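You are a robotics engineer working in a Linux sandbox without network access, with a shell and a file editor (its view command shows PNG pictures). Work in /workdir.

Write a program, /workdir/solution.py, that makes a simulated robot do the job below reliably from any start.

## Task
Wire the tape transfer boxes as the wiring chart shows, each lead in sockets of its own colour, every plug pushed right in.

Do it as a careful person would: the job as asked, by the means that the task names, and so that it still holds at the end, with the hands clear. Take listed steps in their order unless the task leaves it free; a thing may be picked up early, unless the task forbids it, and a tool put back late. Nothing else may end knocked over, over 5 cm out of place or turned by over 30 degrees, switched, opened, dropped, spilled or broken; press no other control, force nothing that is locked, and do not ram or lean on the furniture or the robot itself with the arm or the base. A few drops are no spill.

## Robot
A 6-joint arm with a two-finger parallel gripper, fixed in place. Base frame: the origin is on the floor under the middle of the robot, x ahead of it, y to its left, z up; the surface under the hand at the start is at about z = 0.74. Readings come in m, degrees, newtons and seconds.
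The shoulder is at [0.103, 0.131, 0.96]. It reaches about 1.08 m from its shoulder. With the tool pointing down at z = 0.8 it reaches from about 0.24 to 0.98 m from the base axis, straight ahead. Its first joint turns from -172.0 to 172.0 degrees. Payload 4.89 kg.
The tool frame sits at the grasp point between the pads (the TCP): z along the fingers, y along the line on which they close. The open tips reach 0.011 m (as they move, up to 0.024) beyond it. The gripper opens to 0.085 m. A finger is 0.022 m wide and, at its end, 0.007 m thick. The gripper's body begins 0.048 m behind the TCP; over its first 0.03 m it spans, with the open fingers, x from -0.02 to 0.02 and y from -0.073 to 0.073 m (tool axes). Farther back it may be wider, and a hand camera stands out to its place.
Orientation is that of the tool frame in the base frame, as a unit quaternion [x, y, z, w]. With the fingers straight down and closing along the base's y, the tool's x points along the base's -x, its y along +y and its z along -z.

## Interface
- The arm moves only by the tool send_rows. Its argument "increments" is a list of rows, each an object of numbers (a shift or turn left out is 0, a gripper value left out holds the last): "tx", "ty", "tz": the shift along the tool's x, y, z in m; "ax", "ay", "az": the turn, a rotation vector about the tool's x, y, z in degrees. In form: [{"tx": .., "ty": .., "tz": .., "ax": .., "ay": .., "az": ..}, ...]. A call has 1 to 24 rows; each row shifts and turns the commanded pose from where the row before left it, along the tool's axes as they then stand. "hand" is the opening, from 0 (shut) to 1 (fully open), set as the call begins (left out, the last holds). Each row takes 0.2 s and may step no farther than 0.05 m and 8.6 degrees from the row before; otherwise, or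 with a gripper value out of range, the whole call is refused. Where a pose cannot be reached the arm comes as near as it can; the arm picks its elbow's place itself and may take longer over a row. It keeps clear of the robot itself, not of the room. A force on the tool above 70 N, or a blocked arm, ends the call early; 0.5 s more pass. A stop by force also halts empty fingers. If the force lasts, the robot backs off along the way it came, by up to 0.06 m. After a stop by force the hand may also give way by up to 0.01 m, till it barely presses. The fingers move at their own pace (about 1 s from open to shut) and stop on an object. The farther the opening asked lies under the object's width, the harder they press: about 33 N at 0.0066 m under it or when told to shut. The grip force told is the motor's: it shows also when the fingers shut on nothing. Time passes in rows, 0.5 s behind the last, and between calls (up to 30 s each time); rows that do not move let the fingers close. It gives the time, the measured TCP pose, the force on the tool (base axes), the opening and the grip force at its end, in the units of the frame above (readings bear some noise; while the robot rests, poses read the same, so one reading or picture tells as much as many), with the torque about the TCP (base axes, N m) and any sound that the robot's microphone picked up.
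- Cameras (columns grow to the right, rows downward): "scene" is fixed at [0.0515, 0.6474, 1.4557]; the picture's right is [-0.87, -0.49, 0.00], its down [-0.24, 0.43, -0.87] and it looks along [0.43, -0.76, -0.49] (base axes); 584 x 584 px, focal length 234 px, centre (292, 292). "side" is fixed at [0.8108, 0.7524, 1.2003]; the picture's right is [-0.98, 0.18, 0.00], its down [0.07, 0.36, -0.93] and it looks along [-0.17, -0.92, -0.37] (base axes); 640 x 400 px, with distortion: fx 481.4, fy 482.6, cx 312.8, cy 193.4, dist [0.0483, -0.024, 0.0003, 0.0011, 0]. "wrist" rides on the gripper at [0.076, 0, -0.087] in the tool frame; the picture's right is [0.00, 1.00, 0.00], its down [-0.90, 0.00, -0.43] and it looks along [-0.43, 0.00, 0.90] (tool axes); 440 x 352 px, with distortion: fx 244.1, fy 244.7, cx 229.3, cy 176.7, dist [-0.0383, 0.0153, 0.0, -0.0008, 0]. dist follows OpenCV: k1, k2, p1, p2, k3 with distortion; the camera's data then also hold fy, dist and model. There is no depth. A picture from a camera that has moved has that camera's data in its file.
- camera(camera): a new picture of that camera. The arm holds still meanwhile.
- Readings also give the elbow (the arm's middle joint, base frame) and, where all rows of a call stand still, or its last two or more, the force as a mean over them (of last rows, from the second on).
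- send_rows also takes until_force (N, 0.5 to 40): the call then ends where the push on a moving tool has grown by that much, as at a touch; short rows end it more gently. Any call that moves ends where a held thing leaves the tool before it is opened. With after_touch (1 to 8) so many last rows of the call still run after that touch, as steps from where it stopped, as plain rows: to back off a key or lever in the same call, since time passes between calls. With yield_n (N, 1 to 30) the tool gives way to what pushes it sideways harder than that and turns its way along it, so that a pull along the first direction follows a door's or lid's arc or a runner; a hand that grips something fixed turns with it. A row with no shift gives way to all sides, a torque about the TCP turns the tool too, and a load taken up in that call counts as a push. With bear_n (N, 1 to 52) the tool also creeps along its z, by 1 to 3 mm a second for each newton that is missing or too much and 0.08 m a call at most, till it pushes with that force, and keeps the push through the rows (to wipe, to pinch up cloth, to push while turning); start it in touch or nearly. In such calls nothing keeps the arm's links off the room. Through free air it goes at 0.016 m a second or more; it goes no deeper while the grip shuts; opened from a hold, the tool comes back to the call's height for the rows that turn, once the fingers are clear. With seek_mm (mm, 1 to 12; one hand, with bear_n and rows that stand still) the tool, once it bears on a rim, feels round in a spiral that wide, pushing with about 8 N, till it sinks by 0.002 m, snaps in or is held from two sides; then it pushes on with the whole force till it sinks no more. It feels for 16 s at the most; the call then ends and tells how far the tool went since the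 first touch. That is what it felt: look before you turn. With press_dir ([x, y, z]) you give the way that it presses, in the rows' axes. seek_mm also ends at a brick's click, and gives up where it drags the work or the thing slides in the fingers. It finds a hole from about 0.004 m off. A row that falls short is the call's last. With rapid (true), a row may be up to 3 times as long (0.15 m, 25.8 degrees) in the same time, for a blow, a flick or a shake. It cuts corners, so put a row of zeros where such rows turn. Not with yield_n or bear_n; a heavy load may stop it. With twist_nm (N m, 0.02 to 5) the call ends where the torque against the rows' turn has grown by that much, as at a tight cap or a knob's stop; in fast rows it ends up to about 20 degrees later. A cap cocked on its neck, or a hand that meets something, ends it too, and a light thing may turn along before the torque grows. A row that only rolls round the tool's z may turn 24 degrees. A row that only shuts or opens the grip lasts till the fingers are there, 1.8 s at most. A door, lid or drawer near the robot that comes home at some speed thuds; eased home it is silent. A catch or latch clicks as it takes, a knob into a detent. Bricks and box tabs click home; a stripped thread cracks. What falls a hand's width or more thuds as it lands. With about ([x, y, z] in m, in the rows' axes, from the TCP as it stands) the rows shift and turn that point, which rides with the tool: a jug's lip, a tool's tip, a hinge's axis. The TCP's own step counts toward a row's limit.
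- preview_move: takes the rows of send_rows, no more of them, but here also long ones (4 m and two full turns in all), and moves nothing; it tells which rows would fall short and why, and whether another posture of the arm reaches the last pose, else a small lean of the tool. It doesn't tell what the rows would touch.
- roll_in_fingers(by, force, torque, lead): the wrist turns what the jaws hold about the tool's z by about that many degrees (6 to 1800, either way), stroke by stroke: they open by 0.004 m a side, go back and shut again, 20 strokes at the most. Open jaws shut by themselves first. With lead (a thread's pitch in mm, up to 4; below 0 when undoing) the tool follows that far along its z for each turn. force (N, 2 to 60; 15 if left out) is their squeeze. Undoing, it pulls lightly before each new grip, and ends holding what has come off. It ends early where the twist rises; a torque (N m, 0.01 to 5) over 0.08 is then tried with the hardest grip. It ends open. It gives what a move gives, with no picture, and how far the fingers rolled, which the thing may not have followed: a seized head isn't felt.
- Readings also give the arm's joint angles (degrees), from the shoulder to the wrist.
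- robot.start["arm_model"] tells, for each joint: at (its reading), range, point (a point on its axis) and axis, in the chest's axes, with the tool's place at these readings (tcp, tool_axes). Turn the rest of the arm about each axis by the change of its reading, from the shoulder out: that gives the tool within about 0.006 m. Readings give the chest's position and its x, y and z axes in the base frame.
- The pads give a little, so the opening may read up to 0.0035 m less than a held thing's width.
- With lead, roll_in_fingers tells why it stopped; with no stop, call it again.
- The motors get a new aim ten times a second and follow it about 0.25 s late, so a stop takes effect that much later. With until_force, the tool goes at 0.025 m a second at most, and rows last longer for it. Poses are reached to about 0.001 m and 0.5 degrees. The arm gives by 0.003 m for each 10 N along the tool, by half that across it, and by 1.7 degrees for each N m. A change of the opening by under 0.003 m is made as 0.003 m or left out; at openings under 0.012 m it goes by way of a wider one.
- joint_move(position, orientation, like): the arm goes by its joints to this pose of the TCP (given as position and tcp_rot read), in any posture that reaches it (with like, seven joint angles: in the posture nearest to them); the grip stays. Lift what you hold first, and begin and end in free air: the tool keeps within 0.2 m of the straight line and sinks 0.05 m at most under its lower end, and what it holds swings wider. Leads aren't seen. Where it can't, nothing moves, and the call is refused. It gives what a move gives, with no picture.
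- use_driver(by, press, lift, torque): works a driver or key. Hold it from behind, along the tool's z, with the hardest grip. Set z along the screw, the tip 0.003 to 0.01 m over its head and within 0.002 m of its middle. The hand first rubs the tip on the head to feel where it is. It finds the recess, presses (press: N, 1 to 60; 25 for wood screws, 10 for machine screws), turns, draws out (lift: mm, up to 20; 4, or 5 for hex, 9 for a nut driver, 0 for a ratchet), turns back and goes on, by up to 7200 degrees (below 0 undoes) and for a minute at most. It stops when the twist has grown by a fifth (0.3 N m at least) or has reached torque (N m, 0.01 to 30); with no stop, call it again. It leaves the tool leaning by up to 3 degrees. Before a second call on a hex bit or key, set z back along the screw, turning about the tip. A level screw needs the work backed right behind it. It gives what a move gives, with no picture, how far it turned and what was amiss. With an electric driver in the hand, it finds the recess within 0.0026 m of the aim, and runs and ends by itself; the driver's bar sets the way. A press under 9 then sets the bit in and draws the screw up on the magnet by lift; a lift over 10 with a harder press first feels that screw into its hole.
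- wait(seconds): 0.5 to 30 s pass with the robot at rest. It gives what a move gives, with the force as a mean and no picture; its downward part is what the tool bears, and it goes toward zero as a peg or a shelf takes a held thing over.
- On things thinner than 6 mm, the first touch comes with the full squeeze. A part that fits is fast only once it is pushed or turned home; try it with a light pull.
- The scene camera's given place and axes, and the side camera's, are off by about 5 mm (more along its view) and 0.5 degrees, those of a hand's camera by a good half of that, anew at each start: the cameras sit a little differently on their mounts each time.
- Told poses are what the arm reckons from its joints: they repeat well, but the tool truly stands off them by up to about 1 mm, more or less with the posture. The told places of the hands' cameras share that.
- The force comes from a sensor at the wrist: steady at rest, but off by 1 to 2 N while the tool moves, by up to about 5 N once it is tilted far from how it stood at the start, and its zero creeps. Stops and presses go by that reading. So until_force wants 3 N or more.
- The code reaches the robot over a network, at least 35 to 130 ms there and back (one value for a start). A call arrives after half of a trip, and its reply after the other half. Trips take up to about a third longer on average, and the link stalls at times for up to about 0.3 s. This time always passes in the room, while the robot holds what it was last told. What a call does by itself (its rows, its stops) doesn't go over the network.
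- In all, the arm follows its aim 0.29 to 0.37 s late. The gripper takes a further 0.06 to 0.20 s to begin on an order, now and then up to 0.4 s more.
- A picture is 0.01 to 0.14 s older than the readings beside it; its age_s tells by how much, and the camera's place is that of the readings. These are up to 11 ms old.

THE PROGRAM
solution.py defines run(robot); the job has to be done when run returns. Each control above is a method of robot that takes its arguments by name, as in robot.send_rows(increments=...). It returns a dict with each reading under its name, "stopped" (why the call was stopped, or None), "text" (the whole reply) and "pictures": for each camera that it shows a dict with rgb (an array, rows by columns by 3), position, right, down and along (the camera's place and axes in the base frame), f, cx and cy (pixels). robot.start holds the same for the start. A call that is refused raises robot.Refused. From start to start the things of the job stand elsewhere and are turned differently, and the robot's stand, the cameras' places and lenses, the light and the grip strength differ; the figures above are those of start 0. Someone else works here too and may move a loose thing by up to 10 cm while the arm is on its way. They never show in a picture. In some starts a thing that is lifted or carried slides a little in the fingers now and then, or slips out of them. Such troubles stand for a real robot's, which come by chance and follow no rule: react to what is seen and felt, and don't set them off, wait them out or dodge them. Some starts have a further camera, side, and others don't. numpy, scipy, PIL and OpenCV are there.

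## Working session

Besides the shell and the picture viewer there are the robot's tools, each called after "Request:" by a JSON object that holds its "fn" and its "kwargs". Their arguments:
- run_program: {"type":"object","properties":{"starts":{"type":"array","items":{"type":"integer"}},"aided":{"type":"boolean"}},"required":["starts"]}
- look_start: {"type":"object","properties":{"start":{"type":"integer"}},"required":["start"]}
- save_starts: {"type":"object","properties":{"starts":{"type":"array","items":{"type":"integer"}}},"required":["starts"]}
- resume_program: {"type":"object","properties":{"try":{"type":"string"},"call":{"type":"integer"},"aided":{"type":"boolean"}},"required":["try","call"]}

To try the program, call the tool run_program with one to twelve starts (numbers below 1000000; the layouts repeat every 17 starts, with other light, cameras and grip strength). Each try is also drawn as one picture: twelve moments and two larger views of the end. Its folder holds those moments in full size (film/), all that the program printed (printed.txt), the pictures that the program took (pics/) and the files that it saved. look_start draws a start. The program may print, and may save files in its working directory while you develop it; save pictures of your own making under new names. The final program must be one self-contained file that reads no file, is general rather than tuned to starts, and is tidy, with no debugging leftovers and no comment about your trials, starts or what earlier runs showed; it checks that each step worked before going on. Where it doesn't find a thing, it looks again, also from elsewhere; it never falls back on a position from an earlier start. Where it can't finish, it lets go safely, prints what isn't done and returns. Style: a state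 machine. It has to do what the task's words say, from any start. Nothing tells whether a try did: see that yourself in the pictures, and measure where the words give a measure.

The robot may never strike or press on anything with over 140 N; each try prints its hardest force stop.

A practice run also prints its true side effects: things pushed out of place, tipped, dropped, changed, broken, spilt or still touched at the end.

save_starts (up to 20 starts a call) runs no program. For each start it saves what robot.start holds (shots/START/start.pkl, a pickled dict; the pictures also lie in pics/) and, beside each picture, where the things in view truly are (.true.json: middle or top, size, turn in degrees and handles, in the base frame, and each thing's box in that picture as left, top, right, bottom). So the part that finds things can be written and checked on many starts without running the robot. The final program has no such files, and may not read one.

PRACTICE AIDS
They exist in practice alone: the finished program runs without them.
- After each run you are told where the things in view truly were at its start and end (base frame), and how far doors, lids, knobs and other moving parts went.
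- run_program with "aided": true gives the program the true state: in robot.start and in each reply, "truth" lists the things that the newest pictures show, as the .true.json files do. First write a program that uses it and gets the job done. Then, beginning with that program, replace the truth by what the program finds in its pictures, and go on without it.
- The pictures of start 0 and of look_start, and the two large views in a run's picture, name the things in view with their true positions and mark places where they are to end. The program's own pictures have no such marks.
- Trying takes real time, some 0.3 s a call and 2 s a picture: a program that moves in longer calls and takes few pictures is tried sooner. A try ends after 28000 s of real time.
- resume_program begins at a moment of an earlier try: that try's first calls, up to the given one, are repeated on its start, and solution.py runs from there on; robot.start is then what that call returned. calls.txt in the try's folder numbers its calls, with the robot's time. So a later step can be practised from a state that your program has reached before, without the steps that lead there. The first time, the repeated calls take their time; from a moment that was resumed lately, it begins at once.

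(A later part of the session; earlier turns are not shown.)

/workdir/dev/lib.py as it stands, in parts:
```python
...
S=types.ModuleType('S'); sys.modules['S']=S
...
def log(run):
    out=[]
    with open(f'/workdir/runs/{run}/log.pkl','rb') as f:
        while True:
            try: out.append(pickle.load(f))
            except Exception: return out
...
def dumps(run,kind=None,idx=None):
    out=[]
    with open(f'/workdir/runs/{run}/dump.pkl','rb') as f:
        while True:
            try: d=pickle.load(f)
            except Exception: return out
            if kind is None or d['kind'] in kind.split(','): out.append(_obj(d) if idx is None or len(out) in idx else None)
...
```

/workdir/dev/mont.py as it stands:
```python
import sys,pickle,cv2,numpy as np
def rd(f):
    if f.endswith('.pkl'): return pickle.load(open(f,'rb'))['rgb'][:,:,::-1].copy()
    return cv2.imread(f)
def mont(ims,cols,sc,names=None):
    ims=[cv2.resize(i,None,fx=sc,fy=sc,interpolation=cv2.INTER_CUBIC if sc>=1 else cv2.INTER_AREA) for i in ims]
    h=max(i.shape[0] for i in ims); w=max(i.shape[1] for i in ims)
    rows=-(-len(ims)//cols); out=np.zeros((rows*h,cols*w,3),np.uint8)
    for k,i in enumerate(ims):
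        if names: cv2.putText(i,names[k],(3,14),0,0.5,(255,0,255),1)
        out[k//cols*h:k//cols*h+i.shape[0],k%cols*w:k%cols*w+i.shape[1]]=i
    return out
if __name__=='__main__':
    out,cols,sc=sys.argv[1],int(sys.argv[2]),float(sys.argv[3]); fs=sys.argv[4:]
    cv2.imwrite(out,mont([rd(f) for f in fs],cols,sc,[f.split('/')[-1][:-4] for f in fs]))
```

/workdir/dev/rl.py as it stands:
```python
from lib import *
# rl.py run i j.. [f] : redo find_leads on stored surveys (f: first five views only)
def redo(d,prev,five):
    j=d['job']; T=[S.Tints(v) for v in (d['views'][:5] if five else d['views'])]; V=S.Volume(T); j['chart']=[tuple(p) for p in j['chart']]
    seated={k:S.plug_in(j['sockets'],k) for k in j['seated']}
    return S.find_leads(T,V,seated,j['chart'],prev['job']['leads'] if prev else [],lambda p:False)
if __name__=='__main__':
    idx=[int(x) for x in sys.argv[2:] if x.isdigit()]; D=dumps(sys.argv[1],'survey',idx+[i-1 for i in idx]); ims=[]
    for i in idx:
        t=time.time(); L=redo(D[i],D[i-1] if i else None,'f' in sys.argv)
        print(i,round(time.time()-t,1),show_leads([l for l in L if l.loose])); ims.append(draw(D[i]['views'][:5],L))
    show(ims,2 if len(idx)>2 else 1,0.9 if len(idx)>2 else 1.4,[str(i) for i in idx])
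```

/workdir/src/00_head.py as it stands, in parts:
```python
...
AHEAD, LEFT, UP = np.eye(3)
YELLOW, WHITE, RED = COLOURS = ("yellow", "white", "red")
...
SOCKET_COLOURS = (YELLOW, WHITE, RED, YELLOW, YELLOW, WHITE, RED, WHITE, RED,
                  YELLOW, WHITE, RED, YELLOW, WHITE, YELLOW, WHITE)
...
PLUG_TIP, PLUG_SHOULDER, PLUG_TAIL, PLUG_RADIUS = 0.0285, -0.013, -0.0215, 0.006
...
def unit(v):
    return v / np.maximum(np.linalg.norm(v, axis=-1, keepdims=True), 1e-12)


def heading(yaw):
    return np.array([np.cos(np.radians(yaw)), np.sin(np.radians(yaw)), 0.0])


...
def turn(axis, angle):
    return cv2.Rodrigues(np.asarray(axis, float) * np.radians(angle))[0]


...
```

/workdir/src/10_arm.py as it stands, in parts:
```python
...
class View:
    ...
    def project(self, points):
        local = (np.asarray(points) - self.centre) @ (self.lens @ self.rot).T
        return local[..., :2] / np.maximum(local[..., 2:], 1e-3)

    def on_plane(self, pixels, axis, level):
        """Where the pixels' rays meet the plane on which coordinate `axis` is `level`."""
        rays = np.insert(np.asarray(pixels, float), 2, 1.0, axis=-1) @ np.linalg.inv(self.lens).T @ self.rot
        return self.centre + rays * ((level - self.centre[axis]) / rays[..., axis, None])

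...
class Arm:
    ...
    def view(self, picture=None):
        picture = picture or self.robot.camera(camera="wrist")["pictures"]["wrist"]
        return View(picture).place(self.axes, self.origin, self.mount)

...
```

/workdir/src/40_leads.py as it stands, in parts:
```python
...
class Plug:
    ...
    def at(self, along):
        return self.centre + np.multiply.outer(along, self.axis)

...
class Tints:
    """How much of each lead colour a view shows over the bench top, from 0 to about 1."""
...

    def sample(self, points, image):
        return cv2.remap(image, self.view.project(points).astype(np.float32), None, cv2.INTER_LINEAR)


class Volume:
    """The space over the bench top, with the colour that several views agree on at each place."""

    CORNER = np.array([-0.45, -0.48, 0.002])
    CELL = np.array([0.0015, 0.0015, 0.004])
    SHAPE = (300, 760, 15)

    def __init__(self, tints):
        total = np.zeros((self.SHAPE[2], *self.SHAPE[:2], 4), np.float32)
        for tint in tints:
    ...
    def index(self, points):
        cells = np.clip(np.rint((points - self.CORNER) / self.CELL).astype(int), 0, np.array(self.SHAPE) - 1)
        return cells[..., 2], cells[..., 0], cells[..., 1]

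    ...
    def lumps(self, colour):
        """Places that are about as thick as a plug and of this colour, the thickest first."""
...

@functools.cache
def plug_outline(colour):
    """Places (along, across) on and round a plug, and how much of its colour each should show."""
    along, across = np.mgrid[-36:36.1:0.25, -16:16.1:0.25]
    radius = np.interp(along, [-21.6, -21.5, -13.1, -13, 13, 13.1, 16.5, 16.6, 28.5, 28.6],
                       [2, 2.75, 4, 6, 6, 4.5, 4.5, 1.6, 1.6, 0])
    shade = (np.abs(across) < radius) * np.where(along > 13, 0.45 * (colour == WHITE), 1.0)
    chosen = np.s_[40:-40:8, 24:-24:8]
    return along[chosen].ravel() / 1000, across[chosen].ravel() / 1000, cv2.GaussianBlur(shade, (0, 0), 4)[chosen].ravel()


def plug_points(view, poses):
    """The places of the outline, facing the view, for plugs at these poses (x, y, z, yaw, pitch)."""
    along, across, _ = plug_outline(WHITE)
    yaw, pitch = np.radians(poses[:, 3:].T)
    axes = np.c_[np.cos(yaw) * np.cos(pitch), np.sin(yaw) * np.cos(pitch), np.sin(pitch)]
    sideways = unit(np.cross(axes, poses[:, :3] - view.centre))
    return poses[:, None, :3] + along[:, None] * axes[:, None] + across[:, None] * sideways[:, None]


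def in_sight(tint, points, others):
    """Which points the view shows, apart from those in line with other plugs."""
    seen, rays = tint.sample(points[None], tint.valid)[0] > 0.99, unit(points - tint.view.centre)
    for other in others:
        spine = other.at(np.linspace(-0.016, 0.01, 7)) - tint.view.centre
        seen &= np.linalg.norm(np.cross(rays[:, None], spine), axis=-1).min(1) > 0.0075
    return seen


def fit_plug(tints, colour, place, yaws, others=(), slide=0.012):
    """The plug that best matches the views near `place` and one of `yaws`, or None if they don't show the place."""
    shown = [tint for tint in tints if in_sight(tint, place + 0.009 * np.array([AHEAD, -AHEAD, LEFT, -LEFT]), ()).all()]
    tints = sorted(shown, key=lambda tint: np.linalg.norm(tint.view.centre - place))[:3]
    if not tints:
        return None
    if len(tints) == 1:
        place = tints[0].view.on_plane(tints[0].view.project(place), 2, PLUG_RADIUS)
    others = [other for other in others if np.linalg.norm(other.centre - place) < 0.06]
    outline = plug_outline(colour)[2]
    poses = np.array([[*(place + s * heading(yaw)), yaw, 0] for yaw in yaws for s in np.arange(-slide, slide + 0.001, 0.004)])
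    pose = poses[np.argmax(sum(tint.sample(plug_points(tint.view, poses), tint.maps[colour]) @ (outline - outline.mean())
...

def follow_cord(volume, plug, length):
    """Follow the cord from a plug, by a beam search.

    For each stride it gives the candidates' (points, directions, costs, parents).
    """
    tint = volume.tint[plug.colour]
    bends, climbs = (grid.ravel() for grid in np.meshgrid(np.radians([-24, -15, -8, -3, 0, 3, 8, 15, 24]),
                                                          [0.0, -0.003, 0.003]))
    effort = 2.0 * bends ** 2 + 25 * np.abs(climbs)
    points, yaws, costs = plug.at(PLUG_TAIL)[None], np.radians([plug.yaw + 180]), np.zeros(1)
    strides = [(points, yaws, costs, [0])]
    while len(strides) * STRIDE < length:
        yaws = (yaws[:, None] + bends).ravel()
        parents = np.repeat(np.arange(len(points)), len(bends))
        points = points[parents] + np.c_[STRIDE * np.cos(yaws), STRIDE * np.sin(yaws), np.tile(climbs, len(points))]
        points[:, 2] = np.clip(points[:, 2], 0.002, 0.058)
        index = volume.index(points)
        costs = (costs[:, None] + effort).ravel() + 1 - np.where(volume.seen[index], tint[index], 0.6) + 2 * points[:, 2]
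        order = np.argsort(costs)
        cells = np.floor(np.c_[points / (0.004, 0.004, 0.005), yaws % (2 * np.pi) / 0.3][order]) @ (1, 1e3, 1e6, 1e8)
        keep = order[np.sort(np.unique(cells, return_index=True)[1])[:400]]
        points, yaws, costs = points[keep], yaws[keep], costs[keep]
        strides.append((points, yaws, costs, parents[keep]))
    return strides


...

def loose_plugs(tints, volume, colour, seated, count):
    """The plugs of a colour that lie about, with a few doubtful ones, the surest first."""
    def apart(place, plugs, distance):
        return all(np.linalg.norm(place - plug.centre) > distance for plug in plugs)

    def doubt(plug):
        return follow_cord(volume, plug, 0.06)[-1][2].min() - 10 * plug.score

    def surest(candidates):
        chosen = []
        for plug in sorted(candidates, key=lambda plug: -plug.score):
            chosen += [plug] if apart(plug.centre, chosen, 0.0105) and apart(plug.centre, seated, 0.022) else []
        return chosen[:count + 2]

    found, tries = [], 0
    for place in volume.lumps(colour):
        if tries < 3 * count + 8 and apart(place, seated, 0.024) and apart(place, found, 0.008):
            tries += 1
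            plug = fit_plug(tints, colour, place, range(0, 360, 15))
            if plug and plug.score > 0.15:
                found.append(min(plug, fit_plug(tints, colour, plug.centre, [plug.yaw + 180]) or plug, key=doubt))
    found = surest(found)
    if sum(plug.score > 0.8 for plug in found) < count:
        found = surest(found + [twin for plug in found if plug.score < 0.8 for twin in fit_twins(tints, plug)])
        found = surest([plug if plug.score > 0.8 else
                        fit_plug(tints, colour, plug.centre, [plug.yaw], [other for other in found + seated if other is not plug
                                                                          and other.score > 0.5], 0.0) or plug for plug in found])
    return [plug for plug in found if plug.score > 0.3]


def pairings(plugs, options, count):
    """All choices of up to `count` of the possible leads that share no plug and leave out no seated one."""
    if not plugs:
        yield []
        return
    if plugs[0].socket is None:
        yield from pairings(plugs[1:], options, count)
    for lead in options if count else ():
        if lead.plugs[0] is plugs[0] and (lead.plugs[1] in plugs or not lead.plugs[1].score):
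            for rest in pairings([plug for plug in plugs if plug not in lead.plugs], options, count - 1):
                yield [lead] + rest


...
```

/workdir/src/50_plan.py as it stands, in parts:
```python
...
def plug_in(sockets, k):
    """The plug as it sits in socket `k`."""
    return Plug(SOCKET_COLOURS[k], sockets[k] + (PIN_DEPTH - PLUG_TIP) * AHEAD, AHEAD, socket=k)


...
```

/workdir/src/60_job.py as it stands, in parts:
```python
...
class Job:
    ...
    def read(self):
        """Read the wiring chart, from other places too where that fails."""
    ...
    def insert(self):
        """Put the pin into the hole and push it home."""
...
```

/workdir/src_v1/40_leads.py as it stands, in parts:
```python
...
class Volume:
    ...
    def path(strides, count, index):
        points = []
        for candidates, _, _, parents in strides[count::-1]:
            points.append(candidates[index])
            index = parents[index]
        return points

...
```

View /workdir/v/m.png

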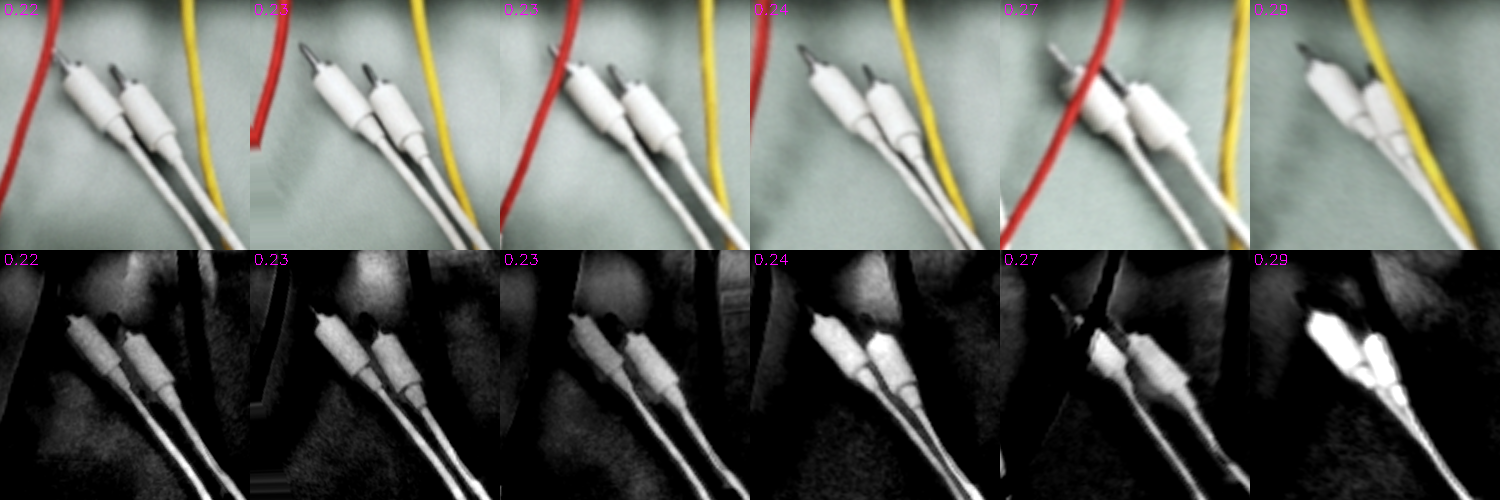

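```bash
cd /workdir/dev && cat > /tmp/a.py <<'E'
import sys; sys.path.insert(0,'/workdir/dev')
from lib import *
d=dumps('013_start17','survey',[21])[21]
for vs in (d['views'][:5],d['views']):
    T=[S.Tints(v) for v in vs]; V=S.Volume(T)
    seated=[S.plug_in(d['job']['sockets'],k) for k in d['job']['seated'] if S.SOCKET_COLOURS[k]=='white']
    L=V.lumps('white'); print(len(vs),len(L))
    for p in L[:16]:
        q=S.fit_plug(T,'white',p,range(0,360,15))
        print(p*1000, q and (q.centre*1000,round(q.yaw),round(q.score,2)))
    for p,yaw in (([-0.076,-0.100,0.006],38),([-0.083,-0.121,0.006],38)):
        q=S.fit_plug(T,'white',np.array(p),[yaw]); print('given',q.centre*1000,round(q.yaw),round(q.score,2))
    print([(np.round(p.centre*1000),round(p.score,2)) for p in S.loose_plugs(T,V,'white',seated,2)])
E
python /tmp/a.py
```

```text
5 44
[-16.5 426.   38. ] None
[-18. 192.  42.] None
[-19.5 105.   42. ] None
[-18. -45.  42.] None
[ -88.5 -124.5   14. ] (array([ -81.753, -121.467,   11.657]), 27, 0.54)
[ -79.5 -105.    10. ] (array([ -83.29 , -116.595,   10.462]), -112, -0.16)
[-195. -207.    6.] (array([-191.642, -204.356,    6.437]), -144, 0.45)
[-148.5  346.5   14. ] (array([-151.123,  343.406,   15.296]), 45, 0.32)
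[-258. -219.    2.] (array([-257.982, -209.154,    4.06 ]), -94, 0.08)
[-61.5 421.5  34. ] (array([-57.287, 422.412,  32.2  ]), -159, 0.07)
[-187.5  300.     2. ] (array([-183.588,  305.242,    5.901]), -120, 0.19)
[-253.5 -189.     6. ] (array([-251.495, -187.742,    5.677]), -156, 0.23)
[-232.5 -180.     6. ] (array([-228.21 , -178.488,    6.903]), 16, 0.26)
[-169.5  327.    10. ] (array([-160.959,  334.491,   12.627]), -136, 0.26)
[-177.  -193.5   10. ] (array([-189.426, -204.198,    8.144]), -138, 0.39)
[-52.5 -45.   34. ] (array([-44.46 , -45.67 ,  34.779]), -178, -0.2)
given [-72.691 -99.142   5.644] 38 0.3
given [ -81.934 -121.216    9.266] 31 0.44
[(array([ -82., -121.,   11.]), 0.54), (array([-192., -205.,    6.]), 0.47), (array([-151.,  343.,   15.]), 0.32)]
26 54
[-15.  427.5  34. ] None
[-18. 192.  42.] None
[-19.5 105.   42. ] None
[-18. -45.  42.] None
[-406.5 -276.    18. ] (array([-412.731, -279.161,    5.982]), -44, 0.24)
[-399.  -271.5   34. ] (array([-413.632, -277.857,    6.006]), 136, 0.2)
[ -85.5 -121.5   14. ] (array([ -82.622, -121.874,   11.703]), 26, 0.43)
[-70.5 -97.5  10. ] (array([-73.286, -99.449,   7.479]), 33, 0.31)
[-196.5 -207.     6. ] (array([-192.137, -204.496,    5.57 ]), -144, 0.42)
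[-150.  345.   18.] (array([-149.624,  345.924,   15.537]), -134, 0.31)
[-258. -219.    2.] (array([-258.388, -209.619,    4.447]), -94, 0.12)
[-66. 420.  34.] (array([-58.993, 422.08 ,  33.772]), -160, 0.11)
[-169.5  325.5   14. ] (array([-160.984,  334.331,   13.304]), -135, 0.23)
[-162. -177.   14.] (array([-171.077, -186.328,   14.92 ]), -133, 0.29)
[-253.5 -189.     6. ] (array([-251.797, -188.505,    7.361]), -154, 0.27)
[-178.5 -193.5   10. ] (array([-181.526, -196.014,   10.728]), -137, 0.18)
given [-71.908 -98.44    4.022] 38 0.41
given [ -80.607 -121.513    5.389] 31 0.45
[(array([ -81., -121.,   10.]), 0.52), (array([-192., -204.,    6.]), 0.43), (array([-73., -99.,   7.]), 0.35), (array([-146.,  350.,   13.]), 0.32)]
```

```bash
cd /workdir && python - <<'E'
import re
p='src/40_leads.py'; s=open(p).read()
a=s.index('@functools.cache\ndef plug_outline'); b=s.index('def follow_cord')
new='''@functools.cache
def plug_outline(colour):
    """Places (along, across) on and round a plug, how much of its colour each should show, and their weights."""
    along, across = np.mgrid[-36:36.1:0.25, -16:16.1:0.25]
    radius = np.interp(along, [-21.6, -21.5, -13.1, -13, 13, 13.1, 16.5, 16.6, 28.5, 28.6],
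                       [2, 2.75, 4, 6, 6, 4.5, 4.5, 1.6, 1.6, 0])
    shade = (np.abs(across) < radius) * np.where(along > 13, 0.45 * (colour == WHITE) * (along < 16.5), 1.0)
    weight = np.where(np.abs(across) < radius + 3.5, 1.0, 0.4) * np.where((along > 13) & (np.abs(across) < radius), 0.4, 1.0)
    return [values[40:-40:8, 24:-24:8].ravel() for values in (along / 1000, across / 1000, cv2.GaussianBlur(shade, (0, 0), 4), weight)]


def plug_points(view, poses):
    """The places of the outline, facing the view, for plugs at these poses (x, y, z, yaw, pitch)."""
    along, across, _, _ = plug_outline(WHITE)
    yaw, pitch = np.radians(poses[:, 3:].T)
    axes = np.c_[np.cos(yaw) * np.cos(pitch), np.sin(yaw) * np.cos(pitch), np.sin(pitch)]
    sideways = unit(np.cross(axes, poses[:, :3] - view.centre))
    return poses[:, None, :3] + along[:, None] * axes[:, None] + across[:, None] * sideways[:, None]


def fit_plug(tints, colour, place, yaws, others=(), slides=(0,), shifts=(0,)):
    """The plug that best matches the views near `place`, or None if they don't show the place.

    The fit starts from the best of the given yaws, slides along the plug and shifts across it.
    """
    around = place + 0.009 * np.array([[AHEAD, -AHEAD, LEFT, -LEFT]])
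    tints = sorted((tint for tint in tints if tint.sample(around, tint.valid).min() > 0.99),
                   key=lambda tint: np.linalg.norm(tint.view.centre - place))[:3]
    if not tints:
        return None
    if len(tints) == 1:
        place = tints[0].view.on_plane(tints[0].view.project(place), 2, PLUG_RADIUS)
    sights = [tint.sight(colour, others) for tint in tints]
    _, _, outline, weights = plug_outline(colour)
    mean = np.average(outline, weights=weights)
    spread = np.average((outline - mean) ** 2, weights=weights)
    poses = np.array([[*(place + slide * heading(yaw) + shift * heading(yaw + 90)), yaw, 0]
                      for yaw in yaws for slide in slides for shift in shifts])
    pose = poses[np.argmax(sum(tint.sample(plug_points(tint.view, poses), tint.maps[colour] * sight) @ ((outline - mean) * weights)
                               for tint, sight in zip(tints, sights)))]
    steps = np.diag([0.0005, 0.0005, 0.0008, 1.5, 2.0])
    for _ in range(10):
        leeway = np.array([0.012, 20]) / (40 if len(tints) == 1 or pose[2] < 0.004 else 1)
        slopes, misses, scores = [steps[[2, 4]] / leeway[:, None]], [(pose[[2, 4]] - (PLUG_RADIUS, 0)) / leeway], []
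        for tint, sight in zip(tints, sights):
            points = plug_points(tint.view, np.r_[[pose], pose + steps, pose - steps])
            seen, valid = tint.sample(points, tint.maps[colour]), weights * (tint.sample(points[:1], sight)[0] > 0.9)
            inside, outside = (seen[0][(valid > 0) & part] for part in (outline > 0.85, outline < 0.05))
            if min(len(inside), len(outside)) < 20:
                continue
            floor = np.percentile(outside, 35)
            gain = np.median(inside) - floor
            miss = (seen[0] - floor) / max(gain, 0.3) - outline
            weight = np.sqrt(valid) / np.hypot(0.25, miss)
            slopes.append(((seen[1:6] - seen[6:]) * weight / (2 * max(gain, 0.3))).T)
            misses.append(miss * weight)
            scores.append((1 - np.average(np.minimum(miss ** 2, 0.3), weights=valid) / spread, valid.sum() / weights.sum()))
        if not scores:
            return None
        change = np.linalg.lstsq(np.concatenate(slopes), -np.concatenate(misses), rcond=None)[0]
        pose = pose + steps @ np.clip(1.3 * change, -5, 5)
        if np.abs(change).max() < 0.05:
            break
    likeness, shares = np.array(scores).T
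    score = np.average(likeness, weights=shares) * min(1, shares.max() / 0.7)
    return Plug(colour, pose[:3], turn(UP, pose[3]) @ turn(LEFT, -pose[4]) @ AHEAD, float(score))


'''
s=s[:a]+new+s[b:]
s=s.replace('''    def sample(self, points, image):
        return cv2.remap(image, self.view.project(points).astype(np.float32), None, cv2.INTER_LINEAR)
''','''    def sample(self, points, image):
        return cv2.remap(image, self.view.project(points).astype(np.float32), None, cv2.INTER_LINEAR)

    def sight(self, colour, plugs):
        """The part of the picture that neither these plugs nor leads of another colour hide."""
        sight = self.valid * (np.maximum(*(self.maps[other] for other in COLOURS if other != colour)) < 0.45)
        for plug in plugs:
            scale = self.view.lens[0, 0] / np.linalg.norm(plug.centre - self.view.centre)
            for back, front, width in ((-0.009, 0.009, 0.013), (-0.026, -0.009, 0.007)):
                ends = np.rint(8 * self.view.project(plug.at(np.array([back, front])))).clip(-1e5, 1e5).astype(int).tolist()
                cv2.line(sight, *ends, 0, max(round(width * scale), 1), shift=3)
        return sight
''')
a=s.index('def loose_plugs'); b=s.index('def pairings')
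new='''def loose_plugs(tints, volume, colour, seated, count):
    """The plugs of a colour that lie about, with a few doubtful ones, the surest first."""
    def apart(place, plugs, distance):
        return all(np.linalg.norm(place - plug.centre) > distance for plug in plugs)

    def doubt(plug):
        return follow_cord(volume, plug, 0.06)[-1][2].min() - 10 * plug.score

    def neighbours(place, but=None):
        return [plug for plug in found + seated if plug is not but and plug.score > 0.55 and np.linalg.norm(plug.centre - place) < 0.06]

    def search(place):
        others = neighbours(place)
        plug = fit_plug(tints, colour, place, range(0, 360, 15), others, np.arange(-3, 4) * 0.004, (-0.005, 0, 0.005))
        if plug and plug.score > 0.25:
            plug = min(plug, fit_plug(tints, colour, plug.centre, [plug.yaw + 180], others, (-0.004, 0, 0.004)) or plug, key=doubt)
            if apart(plug.centre, seated, 0.022) and apart(plug.centre, [p for p in found if p.score > plug.score - 0.1], 0.0095):
                found[:] = [other for other in found if apart(other.centre, [plug], 0.0095)] + [plug]

    found, tries = [], 0
    for place in volume.lumps(colour):
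        if tries < 3 * count + 8 and apart(place, seated, 0.024) and apart(place, found, 0.008):
            tries += 1
            search(place)
    if sum(plug.score > 0.8 for plug in found) < count:
        for plug in [plug for plug in found if 0.55 < plug.score < 0.85]:
            for side in (90, -90):
                search(plug.centre + 0.013 * heading(plug.yaw + side))
    for k in 2 * [k for k, plug in enumerate(found) if neighbours(plug.centre, plug) and plug.score < 0.9]:
        plug = found[k]
        found[k] = fit_plug(tints, colour, plug.centre, [plug.yaw], neighbours(plug.centre, plug)) or plug
    return sorted((plug for plug in found if plug.score > 0.4), key=lambda plug: -plug.score)[:count + 2]


'''
s=s[:a]+new+s[b:]
open(p,'w').write(s)
E
cat > dev/pl.py <<'E'
from lib import *
# pl.py run i j.. [f] : loose plug candidates
run=sys.argv[1]; idx=[int(x) for x in sys.argv[2:] if x.isdigit()]; D=dumps(run,'survey',idx)
for i in idx:
    d=D[i]; j=d['job']; t=time.time(); T=[S.Tints(v) for v in (d['views'][:5] if 'f' in sys.argv else d['views'])]; V=S.Volume(T); o=[]
    for c in S.COLOURS:
        seated=[S.plug_in(j['sockets'],k) for k in j['seated'] if S.SOCKET_COLOURS[k]==c]; n=S.SOCKET_COLOURS.count(c)-len(seated)
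        if n: o.append(f'{c[0]}{n}: '+' '.join(f'{p.centre[0]*1000:.0f},{p.centre[1]*1000:.0f},{p.centre[2]*1000:.0f}/{p.yaw:.0f}/{p.score:.2f}' if p.score<0.88 else f'{p.score:.2f}'[1:] for p in S.loose_plugs(T,V,c,seated,n)))
    print(i,len(T),f'{time.time()-t:.0f}s',' | '.join(o))
E
cd dev; python pl.py 013_start17 0 1 2 13 16 17 21 f; python pl.py 013_start17 1 13 16 17 21
```

```text
0 5 6s y6: .96 .95 .94 .94 .91 .90 -161,403,4/28/0.50 -111,-318,4/-15/0.49 | w6: .93 -36,-219,7/30/0.88 -74,-35,7/-7/0.87 -81,-82,7/-8/0.87 -179,145,7/-13/0.86 -58,-176,8/30/0.84 -43,154,8/78/0.43 -75,-64,57/3/0.43 | r4: .94 .94 .94 .93 -121,43,4/-13/0.47 -185,55,4/167/0.44
1 5 6s y5: .96 .95 .94 .94 .92 -148,-162,8/10/0.51 -201,-164,5/-179/0.50 | w6: .93 -49,-99,9/32/0.87 -179,144,7/-13/0.87 -74,-35,7/-8/0.87 -81,-81,7/-5/0.87 -67,-97,9/31/0.85 -42,-110,5/6/0.43 -43,158,13/75/0.43 | r4: .94 .94 .94 .94 -111,297,5/1/0.50 -111,89,5/-15/0.48
2 5 7s y4: .96 .95 .94 .94 -163,403,4/33/0.51 -148,-160,6/7/0.50 | w6: .94 -179,145,7/-13/0.87 -74,-35,7/-8/0.87 -81,-81,7/-5/0.87 -49,-99,9/30/0.86 -68,-97,9/27/0.86 -43,-109,5/7/0.49 -45,97,5/-23/0.46 | r4: .94 .94 .94 .93 -111,297,5/1/0.48 -110,89,4/-16/0.46
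13 5 4s y1: .94 -148,-160,6/8/0.53 -190,415,6/-162/0.49 | w3: -78,-68,7/-37/0.88 -49,-100,8/30/0.87 -68,-96,9/27/0.85 -273,529,6/1/0.75 -43,-112,9/-4/0.45 | r2: .94 .94 -140,231,13/137/0.56 -180,255,5/147/0.50
16 5 3s w2: .88 -68,-96,8/26/0.87 -67,419,36/33/0.43 -164,-208,6/-119/0.43 | r2: .94 -65,79,7/-13/0.86 -62,154,35/-35/0.49 -176,251,6/-50/0.46
17 5 3s w2: -82,-120,10/31/0.85 -74,-100,7/40/0.81 -192,-204,6/-144/0.41 -241,-180,7/-166/0.40 | r2: .93 -65,78,7/-13/0.86 -140,230,12/138/0.67 -190,278,6/106/0.56
21 5 2s w2: -81,-120,10/32/0.86 -74,-100,7/39/0.83 -45,-110,3/15/0.46 -67,419,34/34/0.42
1 26 9s y5: .96 .96 .96 .95 .94 -212,-226,4/146/0.56 -310,365,6/-142/0.50 | w6: .89 -80,-80,5/-6/0.86 -73,-34,5/-7/0.85 -67,-96,7/32/0.81 -179,144,8/-17/0.81 -49,-99,10/32/0.73 -80,-37,6/-18/0.47 -220,154,5/-14/0.44 | r4: .97 .97 .97 .94 -95,37,5/-13/0.46 -262,74,4/164/0.43
13 26 5s y1: .93 -190,415,6/-162/0.49 -206,-212,5/150/0.48 | w3: -76,-69,5/-37/0.88 -68,-96,6/28/0.82 -49,-99,10/31/0.77 -51,-71,6/71/0.51 | r2: .97 .97 -192,282,6/101/0.45 -121,42,6/-13/0.42
16 12 4s w2: -68,-96,8/27/0.85 -49,-99,10/30/0.83 -44,-113,7/27/0.50 -35,282,6/-3/0.44 | r2: .93 -65,79,7/-13/0.86 -62,154,35/-35/0.49 -192,283,6/101/0.45
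17 26 5s w2: -81,-121,7/30/0.81 -73,-99,6/38/0.78 -241,-180,8/-165/0.41 | r2: .98 .92 -192,282,4/102/0.45 -190,108,4/-13/0.45
21 26 3s w2: -80,-121,7/29/0.82 -73,-99,6/38/0.81 -412,-279,6/-43/0.46 -241,-180,8/-165/0.42
```

```bash
cd /workdir; python dev/lg.py 013_start20; cd dev; python pl.py 013_start20 $(seq 0 2 24) f
```

```text
['cal [ 698.42 -241.83  739.95] [-2.9  -3.45  1.63 -0.45  1.26  1.59] [2 2 2 3 2 2 3 2 2 2 2 3 3 2 2 1]'] 1
0:n14 DOUBT 0.43 w 210 5 0 q s0.87 sq r21 t0.8 g12.1 e5.89 p13.9 F25
1:n46 0.24 w 270 1 0 q s0.94 sq r44 t0.7 g12.1 e5.37 p15.8 F18
2:n72 0.58 y 436 3 0 q s0.97 sq r7 t0.8 g12.1 e4.77 p14.1 F27
3:n98 -0.14 y 474 0 0 q s0.97 ASKEW r44 t0.8 g12.3 SPOT[-165. 474.12 6. ]
4:n123 -0.11 y 484 0 0 q s0.97 ASKEW r44 t0.9 g12.3 SPOT[-150. 480. 6.]
5:n148 -0.11 y 485 0 0 q s0.96 ASKEW r45 t0.9 g12.1 SPOT[-135. 480. 6.]
6:n173 -0.12 y 484 0 0 q s0.95 ASKEW r45 t0.8 g12.1 SPOT[-135. 480. 6.]
7:n198 0.18 y 484 0 0 q s0.94 sq r44 t0.6 g12.1 carriedT roll10 e4.64 p14.5 F24
8:n226 0.53 y 149 4 0 q s0.98 ASKEW r6 t0.8 g12.3 SPOT[-195. 180.73 6. ]
9:n252 0.69 y 143 9 0 q s0.85 sq r-0 t0.9 g12.3 e5.45 p14.1 F25
10:n278 0.72 w -180 13 0 q s0.83 sq r20 t0.7 g12.3 e4.09 p14.8 F28
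11:n304 1.09 w -225 15 1 q s0.98 sq WAY r15 t0.6 g12.3 SPOT[-120. -214.84 6. ]
12:n329 0.87 w -277 15 1 q s0.97 sq WAY r45 t0.7 g12.3 SPOT[-120. -328.87 6. ]
13:n354 0.14 w -277 15 0 q s0.91 sq r44 t0.8 g12.3 e5.45 p14.9 F7
14:n380 1.37 r 341 6 0 q s0.97 sq r13 t0.7 g12.3 e4.84 p14.8 F24
15:n406 1.91 r 393 2 0 c CORD r8 t2.9 g2.4 SPOT[-165. 410. 6.]
16:n427 DOUBT 1.95 r 416 2 0 c CORD r1 t4.9 g0
17:n462 2.3 w -70 7 0 q s0.89 sq r23 t0.6 g12.3 e5.67 p15.7 F19
18:n488 DOUBT 1.96 r 420 2 0 c CORD r3 t1.2 g2.9 SPOT[-75. 363.68 6. ]
19:n519 DOUBT 0.99 r 331 2 0 a s0.97 ASKEW r4 t3.9 g12.3 SPOT[-60. 346.81 6. ]
20:n562 0.94 r 355 2 0 a s0.96 ASKEW r27 t0.7 g12.3 SPOT[-60. 355.39 6. ]
21:n587 0.23 r 363 2 0 q s0.96 ASKEW r33 t0.8 g12.1 SPOT[-60. 364.21 6. ]
22:n614 -0.09 r 373 2 0 q s0.96 sq r23 t0.9 g12.1 e3.45 seek6.27 p6.25 F3 PRESS2 d13.77 F27.86 True
23:n650 2.14 w -109 10 0 q s0.91 sq r40 t2.8 g12.3 SPOT[ -60. -100.39 6. ]
24:n675 2.13 w -102 10 0 q s0.87 sq r44 t0.8 g12.3 e4.65 p15.2 F25
25:n701 2.73 y -277 12 0 c CORD r2 t1.1 g2.9 SPOT[-120. -228.68 6. ]
26:n722 3.13 y -257 12 0 c CORD r3 t1.2 g3.3 SPOT[-135. -217.4 6. ]
27:n743 1.39 y -255 12 0 q s0.98 sq r3 t1.0 g12.3 e4.57 p14.9 F26
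28:n769 0.19 y -315 14 0 q s0.98 sq r14 t0.6 g12.1 e4.27 p14.5 F3
29:n795 4.41 r 52 11 0 c CORD r4 t1.1 g2.9 SPOT[-120. 43.83 6. ]
30:n816 2.16 r 36 11 0 q s0.98 sq r21 t0.7 g12.3 e5.33 p14.7 F22
31:n842 2.93 r 89 8 0 c CORD r2 t1.0 g2 SPOT[-135. 128.29 6. ]
32:n863 3.1 r 0 8 0 c CORD r3 t0.9 g2.9 SPOT[-105. 7.28 6. ]
33:n884 2.13 r -12 8 1 a s0.98 sq r7 t0.8 g12.3 e3.91 p14.1 F30
34:n910
35:n920
36:n930
37:n940 finish 1509 950 done (5) real 2115
0 5 6s y6: .97 .97 .96 .96 .96 .95 -211,121,4/-31/0.43 -196,163,4/-29/0.43 | w6: .93 .92 .90 .90 .88 .88 -59,-121,7/17/0.49 -50,-283,7/-14/0.42 | r4: .97 .97 .96 .96 -118,65,4/0/0.46 -234,397,6/167/0.45
2 5 6s y6: .97 .97 .97 .97 .96 .96 -133,-323,4/-9/0.48 -206,401,4/-144/0.45 | w4: .90 .89 .88 -74,-180,7/24/0.87 -158,165,19/-88/0.70 -63,422,33/32/0.41 | r4: .97 .97 .96 .96 -114,64,4/-3/0.49 -93,389,4/4/0.44
4 5 5s y5: .97 .97 .97 .96 .96 -173,347,3/-139/0.74 -234,287,4/158/0.54 | w4: .91 .89 -74,-180,7/24/0.87 -64,-224,7/18/0.86 -157,165,16/-89/0.68 | r4: .97 .97 .96 .96 -243,291,6/138/0.67 -125,376,12/34/0.61
6 5 5s y5: .97 .97 .97 .96 .96 -236,301,6/156/0.57 -143,195,11/-89/0.47 | w4: .92 .89 .89 -64,-225,7/18/0.86 -157,165,17/-89/0.67 -72,-74,7/16/0.50 | r4: .98 .97 .96 .96 -126,376,14/31/0.53 -115,64,4/-4/0.49
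8 5 5s y4: .97 .97 .96 .95 -180,304,4/90/0.54 -139,293,12/87/0.45 | w4: .90 .90 .89 -65,-225,8/18/0.87 -158,164,13/-89/0.69 | r4: .97 .96 .96 .96 -99,105,4/17/0.50 -147,367,8/13/0.49
10 5 5s y3: .96 .96 -119,105,7/-155/0.86 -195,351,8/154/0.50 -132,-323,4/-14/0.44 | w4: .91 .89 .88 -65,-225,7/18/0.86 -34,149,10/-81/0.50 | r4: .96 .95 .94 .91 -100,353,6/-15/0.48 -243,388,5/180/0.47
12 5 4s y3: .97 .96 -119,105,7/-155/0.87 -203,-206,5/-14/0.58 -194,351,8/154/0.49 | w3: .90 .89 .88 -36,147,12/-86/0.45 -69,-96,59/12/0.44 | r4: .96 .95 .95 .89 -107,385,8/20/0.46 -101,353,7/-15/0.46
14 5 4s y3: .97 .95 -119,105,7/-155/0.86 -195,352,8/153/0.48 -186,-253,6/-18/0.48 | w2: .91 .89 -38,149,19/-90/0.44 -55,418,35/55/0.43 | r4: .96 .96 .95 .90 -102,353,7/-15/0.47 -244,387,7/-179/0.46
16 5 4s y3: .96 .95 .94 -110,413,17/-120/0.71 -140,384,6/44/0.64 | w2: .91 .88 -63,421,35/26/0.51 -132,388,25/-152/0.42 | r3: .96 .93 -103,423,12/67/0.70 -124,386,19/71/0.51 -117,65,4/1/0.45
18 5 4s y3: .97 .94 .94 -112,411,17/-120/0.66 -187,-255,4/-24/0.58 | w1: -37,-110,7/-36/0.88 -64,420,35/26/0.45 | r3: .96 -56,95,6/-17/0.88 -102,422,11/65/0.77 -239,78,4/167/0.45 -59,157,42/-46/0.44
20 5 4s y3: .97 .93 .93 -146,367,6/-141/0.70 -187,-254,5/-23/0.57 | w1: -38,-109,8/-42/0.87 -61,420,36/32/0.45 | r3: .96 .96 .92 -112,64,4/-4/0.45 -132,256,25/124/0.44
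22 5 4s y3: .97 .94 .93 -116,398,16/-122/0.52 -62,464,31/42/0.47 | w1: -38,-109,8/-41/0.87 -60,422,33/34/0.43 | r3: .96 .95 .92 -64,162,40/-44/0.47 -112,64,4/-3/0.45
24 5 4s y3: .97 .94 .92 -187,-254,5/-21/0.57 -216,-243,5/-25/0.50 | w1: .89 -63,420,34/30/0.42 -62,191,33/-177/0.42 | r2: .95 .90 -118,257,20/116/0.46 -62,378,42/22/0.45
```

```bash
cd /workdir/dev; python rl.py 013_start20 0 4 8 12 16 20 f
```

```text
0 8.7 y c19 m1 436/0.97 96/0.96 | y c17 m1 466/0.97 138/0.96 | y c10 m38 -335/0.96 -277/0.95 | w c6 m16 -115/0.93 -70/0.90 | w c14 m59 256/0.92 210/0.90 | w c8 m25 -180/0.88 -225/0.88 | r c5 m70 352/0.97 395/0.97 | r c8 m25 51/0.96 96/0.96
4 8.7 y c12 m23 #3 484/0.97 | y c10 m29 149/0.97 146/0.97 | y c12 m46 -335/0.96 -277/0.96 | w c7 m65 -115/0.91 -69/0.89 | w c10 m64 -180/0.87 -224/0.86 | r c14 m28 406/0.97 342/0.97 | r c6 m71 96/0.96 51/0.96
8 7.8 y c9 m58 149/0.97 149/0.97 | y c10 m70 -335/0.96 -277/0.95 | w c7 m66 -115/0.90 -70/0.90 | w c9 m65 -180/0.89 -225/0.87 | r c11 m39 406/0.97 341/0.96 | r c6 m26 96/0.96 51/0.96
12 7.4 y c17 m60 #9 105/0.87 | y c14 m39 -313/0.97 -218/0.96 | w c24 m17 #13 -277/0.88 | w c7 m17 -115/0.90 -70/0.89 | r c10 m49 96/0.96 51/0.95 | r c7 m30 341/0.95 406/0.89
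16 7.4 y c48 m4 #9 103/0.94 | y c12 m58 -327/0.96 -276/0.95 | w c8 m71 -115/0.91 -70/0.88 | r c37 m16 #6 423/0.70 | r c9 m31 51/0.96 95/0.93
20 7.0 y c45 m22 #9 101/0.93 | y c12 m37 -327/0.97 -276/0.93 | w c14 m66 #7 -109/0.87 | r c28 m51 #6 355/0.96 | r c15 m26 51/0.96 94/0.92
```

View /workdir/v/m.png

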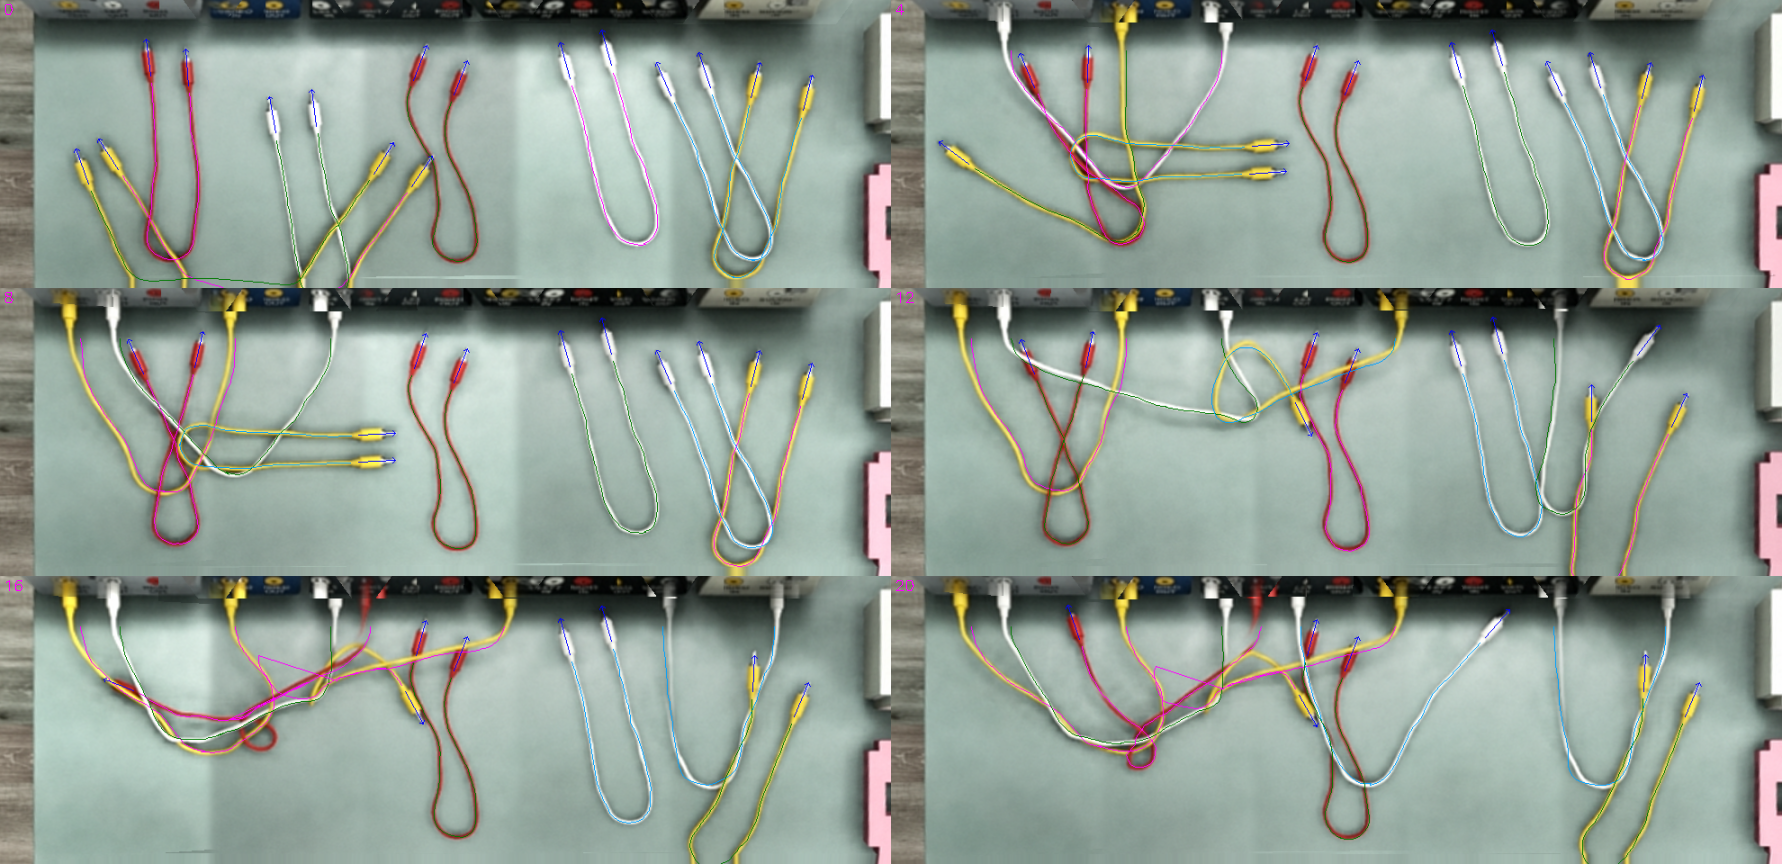

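```bash
cd /workdir/dev; python - <<'E'
from lib import *
st=log('013_start20')[0][2]; m=st['arm_model']; print(np.array(m['range']).T, m['at'])
L=log('013_start20'); J=np.array([o['joint angles'] for n,k,o in L[1:] if 'joint angles' in o]); print(J.min(0),J.max(0))
import collections
print(collections.Counter(str(o.get('heard'))[:60] for n,k,o in L[1:]))
print(collections.Counter(str(o.get('stopped'))[:50] for n,k,o in L[1:]).most_common(12))
E
tail -20 /workdir/runs/013_start20/printed.txt | cut -c1-300; ls /workdir/runs/013_start20
```

```text
[[-170.  -95.    0.    2.  -66. -170. -175.]
 [ 170.  112.    0.  164.  273.  170.  175.]] [4.32, 0.2, 0.0, 97.06, 97.23, 90.01, 4.33]
[-78.6  -5.    0.   21.   75.2  36.2 -34. ] [  9.2  72.7   0.  152.6 189.1 123.1 142.9]
Counter({'None': 936, 'snap': 15})
[('None', 890), ('stopped in row 5: the force on the tool changed by', 30), ('stopped in row 6: the force on the tool changed by', 20), ('stopped in row 4: the force on the tool changed by', 3), ('stopped in row 9: the force on the tool changed by', 2), ('stopped in row 7: the force on the tool changed by', 2), ('stopped in row 24: the force on the tool changed b', 1), ('stopped in row 13: the force on the tool changed b', 1), ('stopped in row 10: it sank and bears again, or is ', 1), ('stopped in row 21: the force on the tool changed b', 1)]
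Not done: sockets [5], counted from the left, have no plug pushed right in.
calls.txt
dump.pkl
film
film.png
log.pkl
log.txt
pics
printed.txt
solution.py
```

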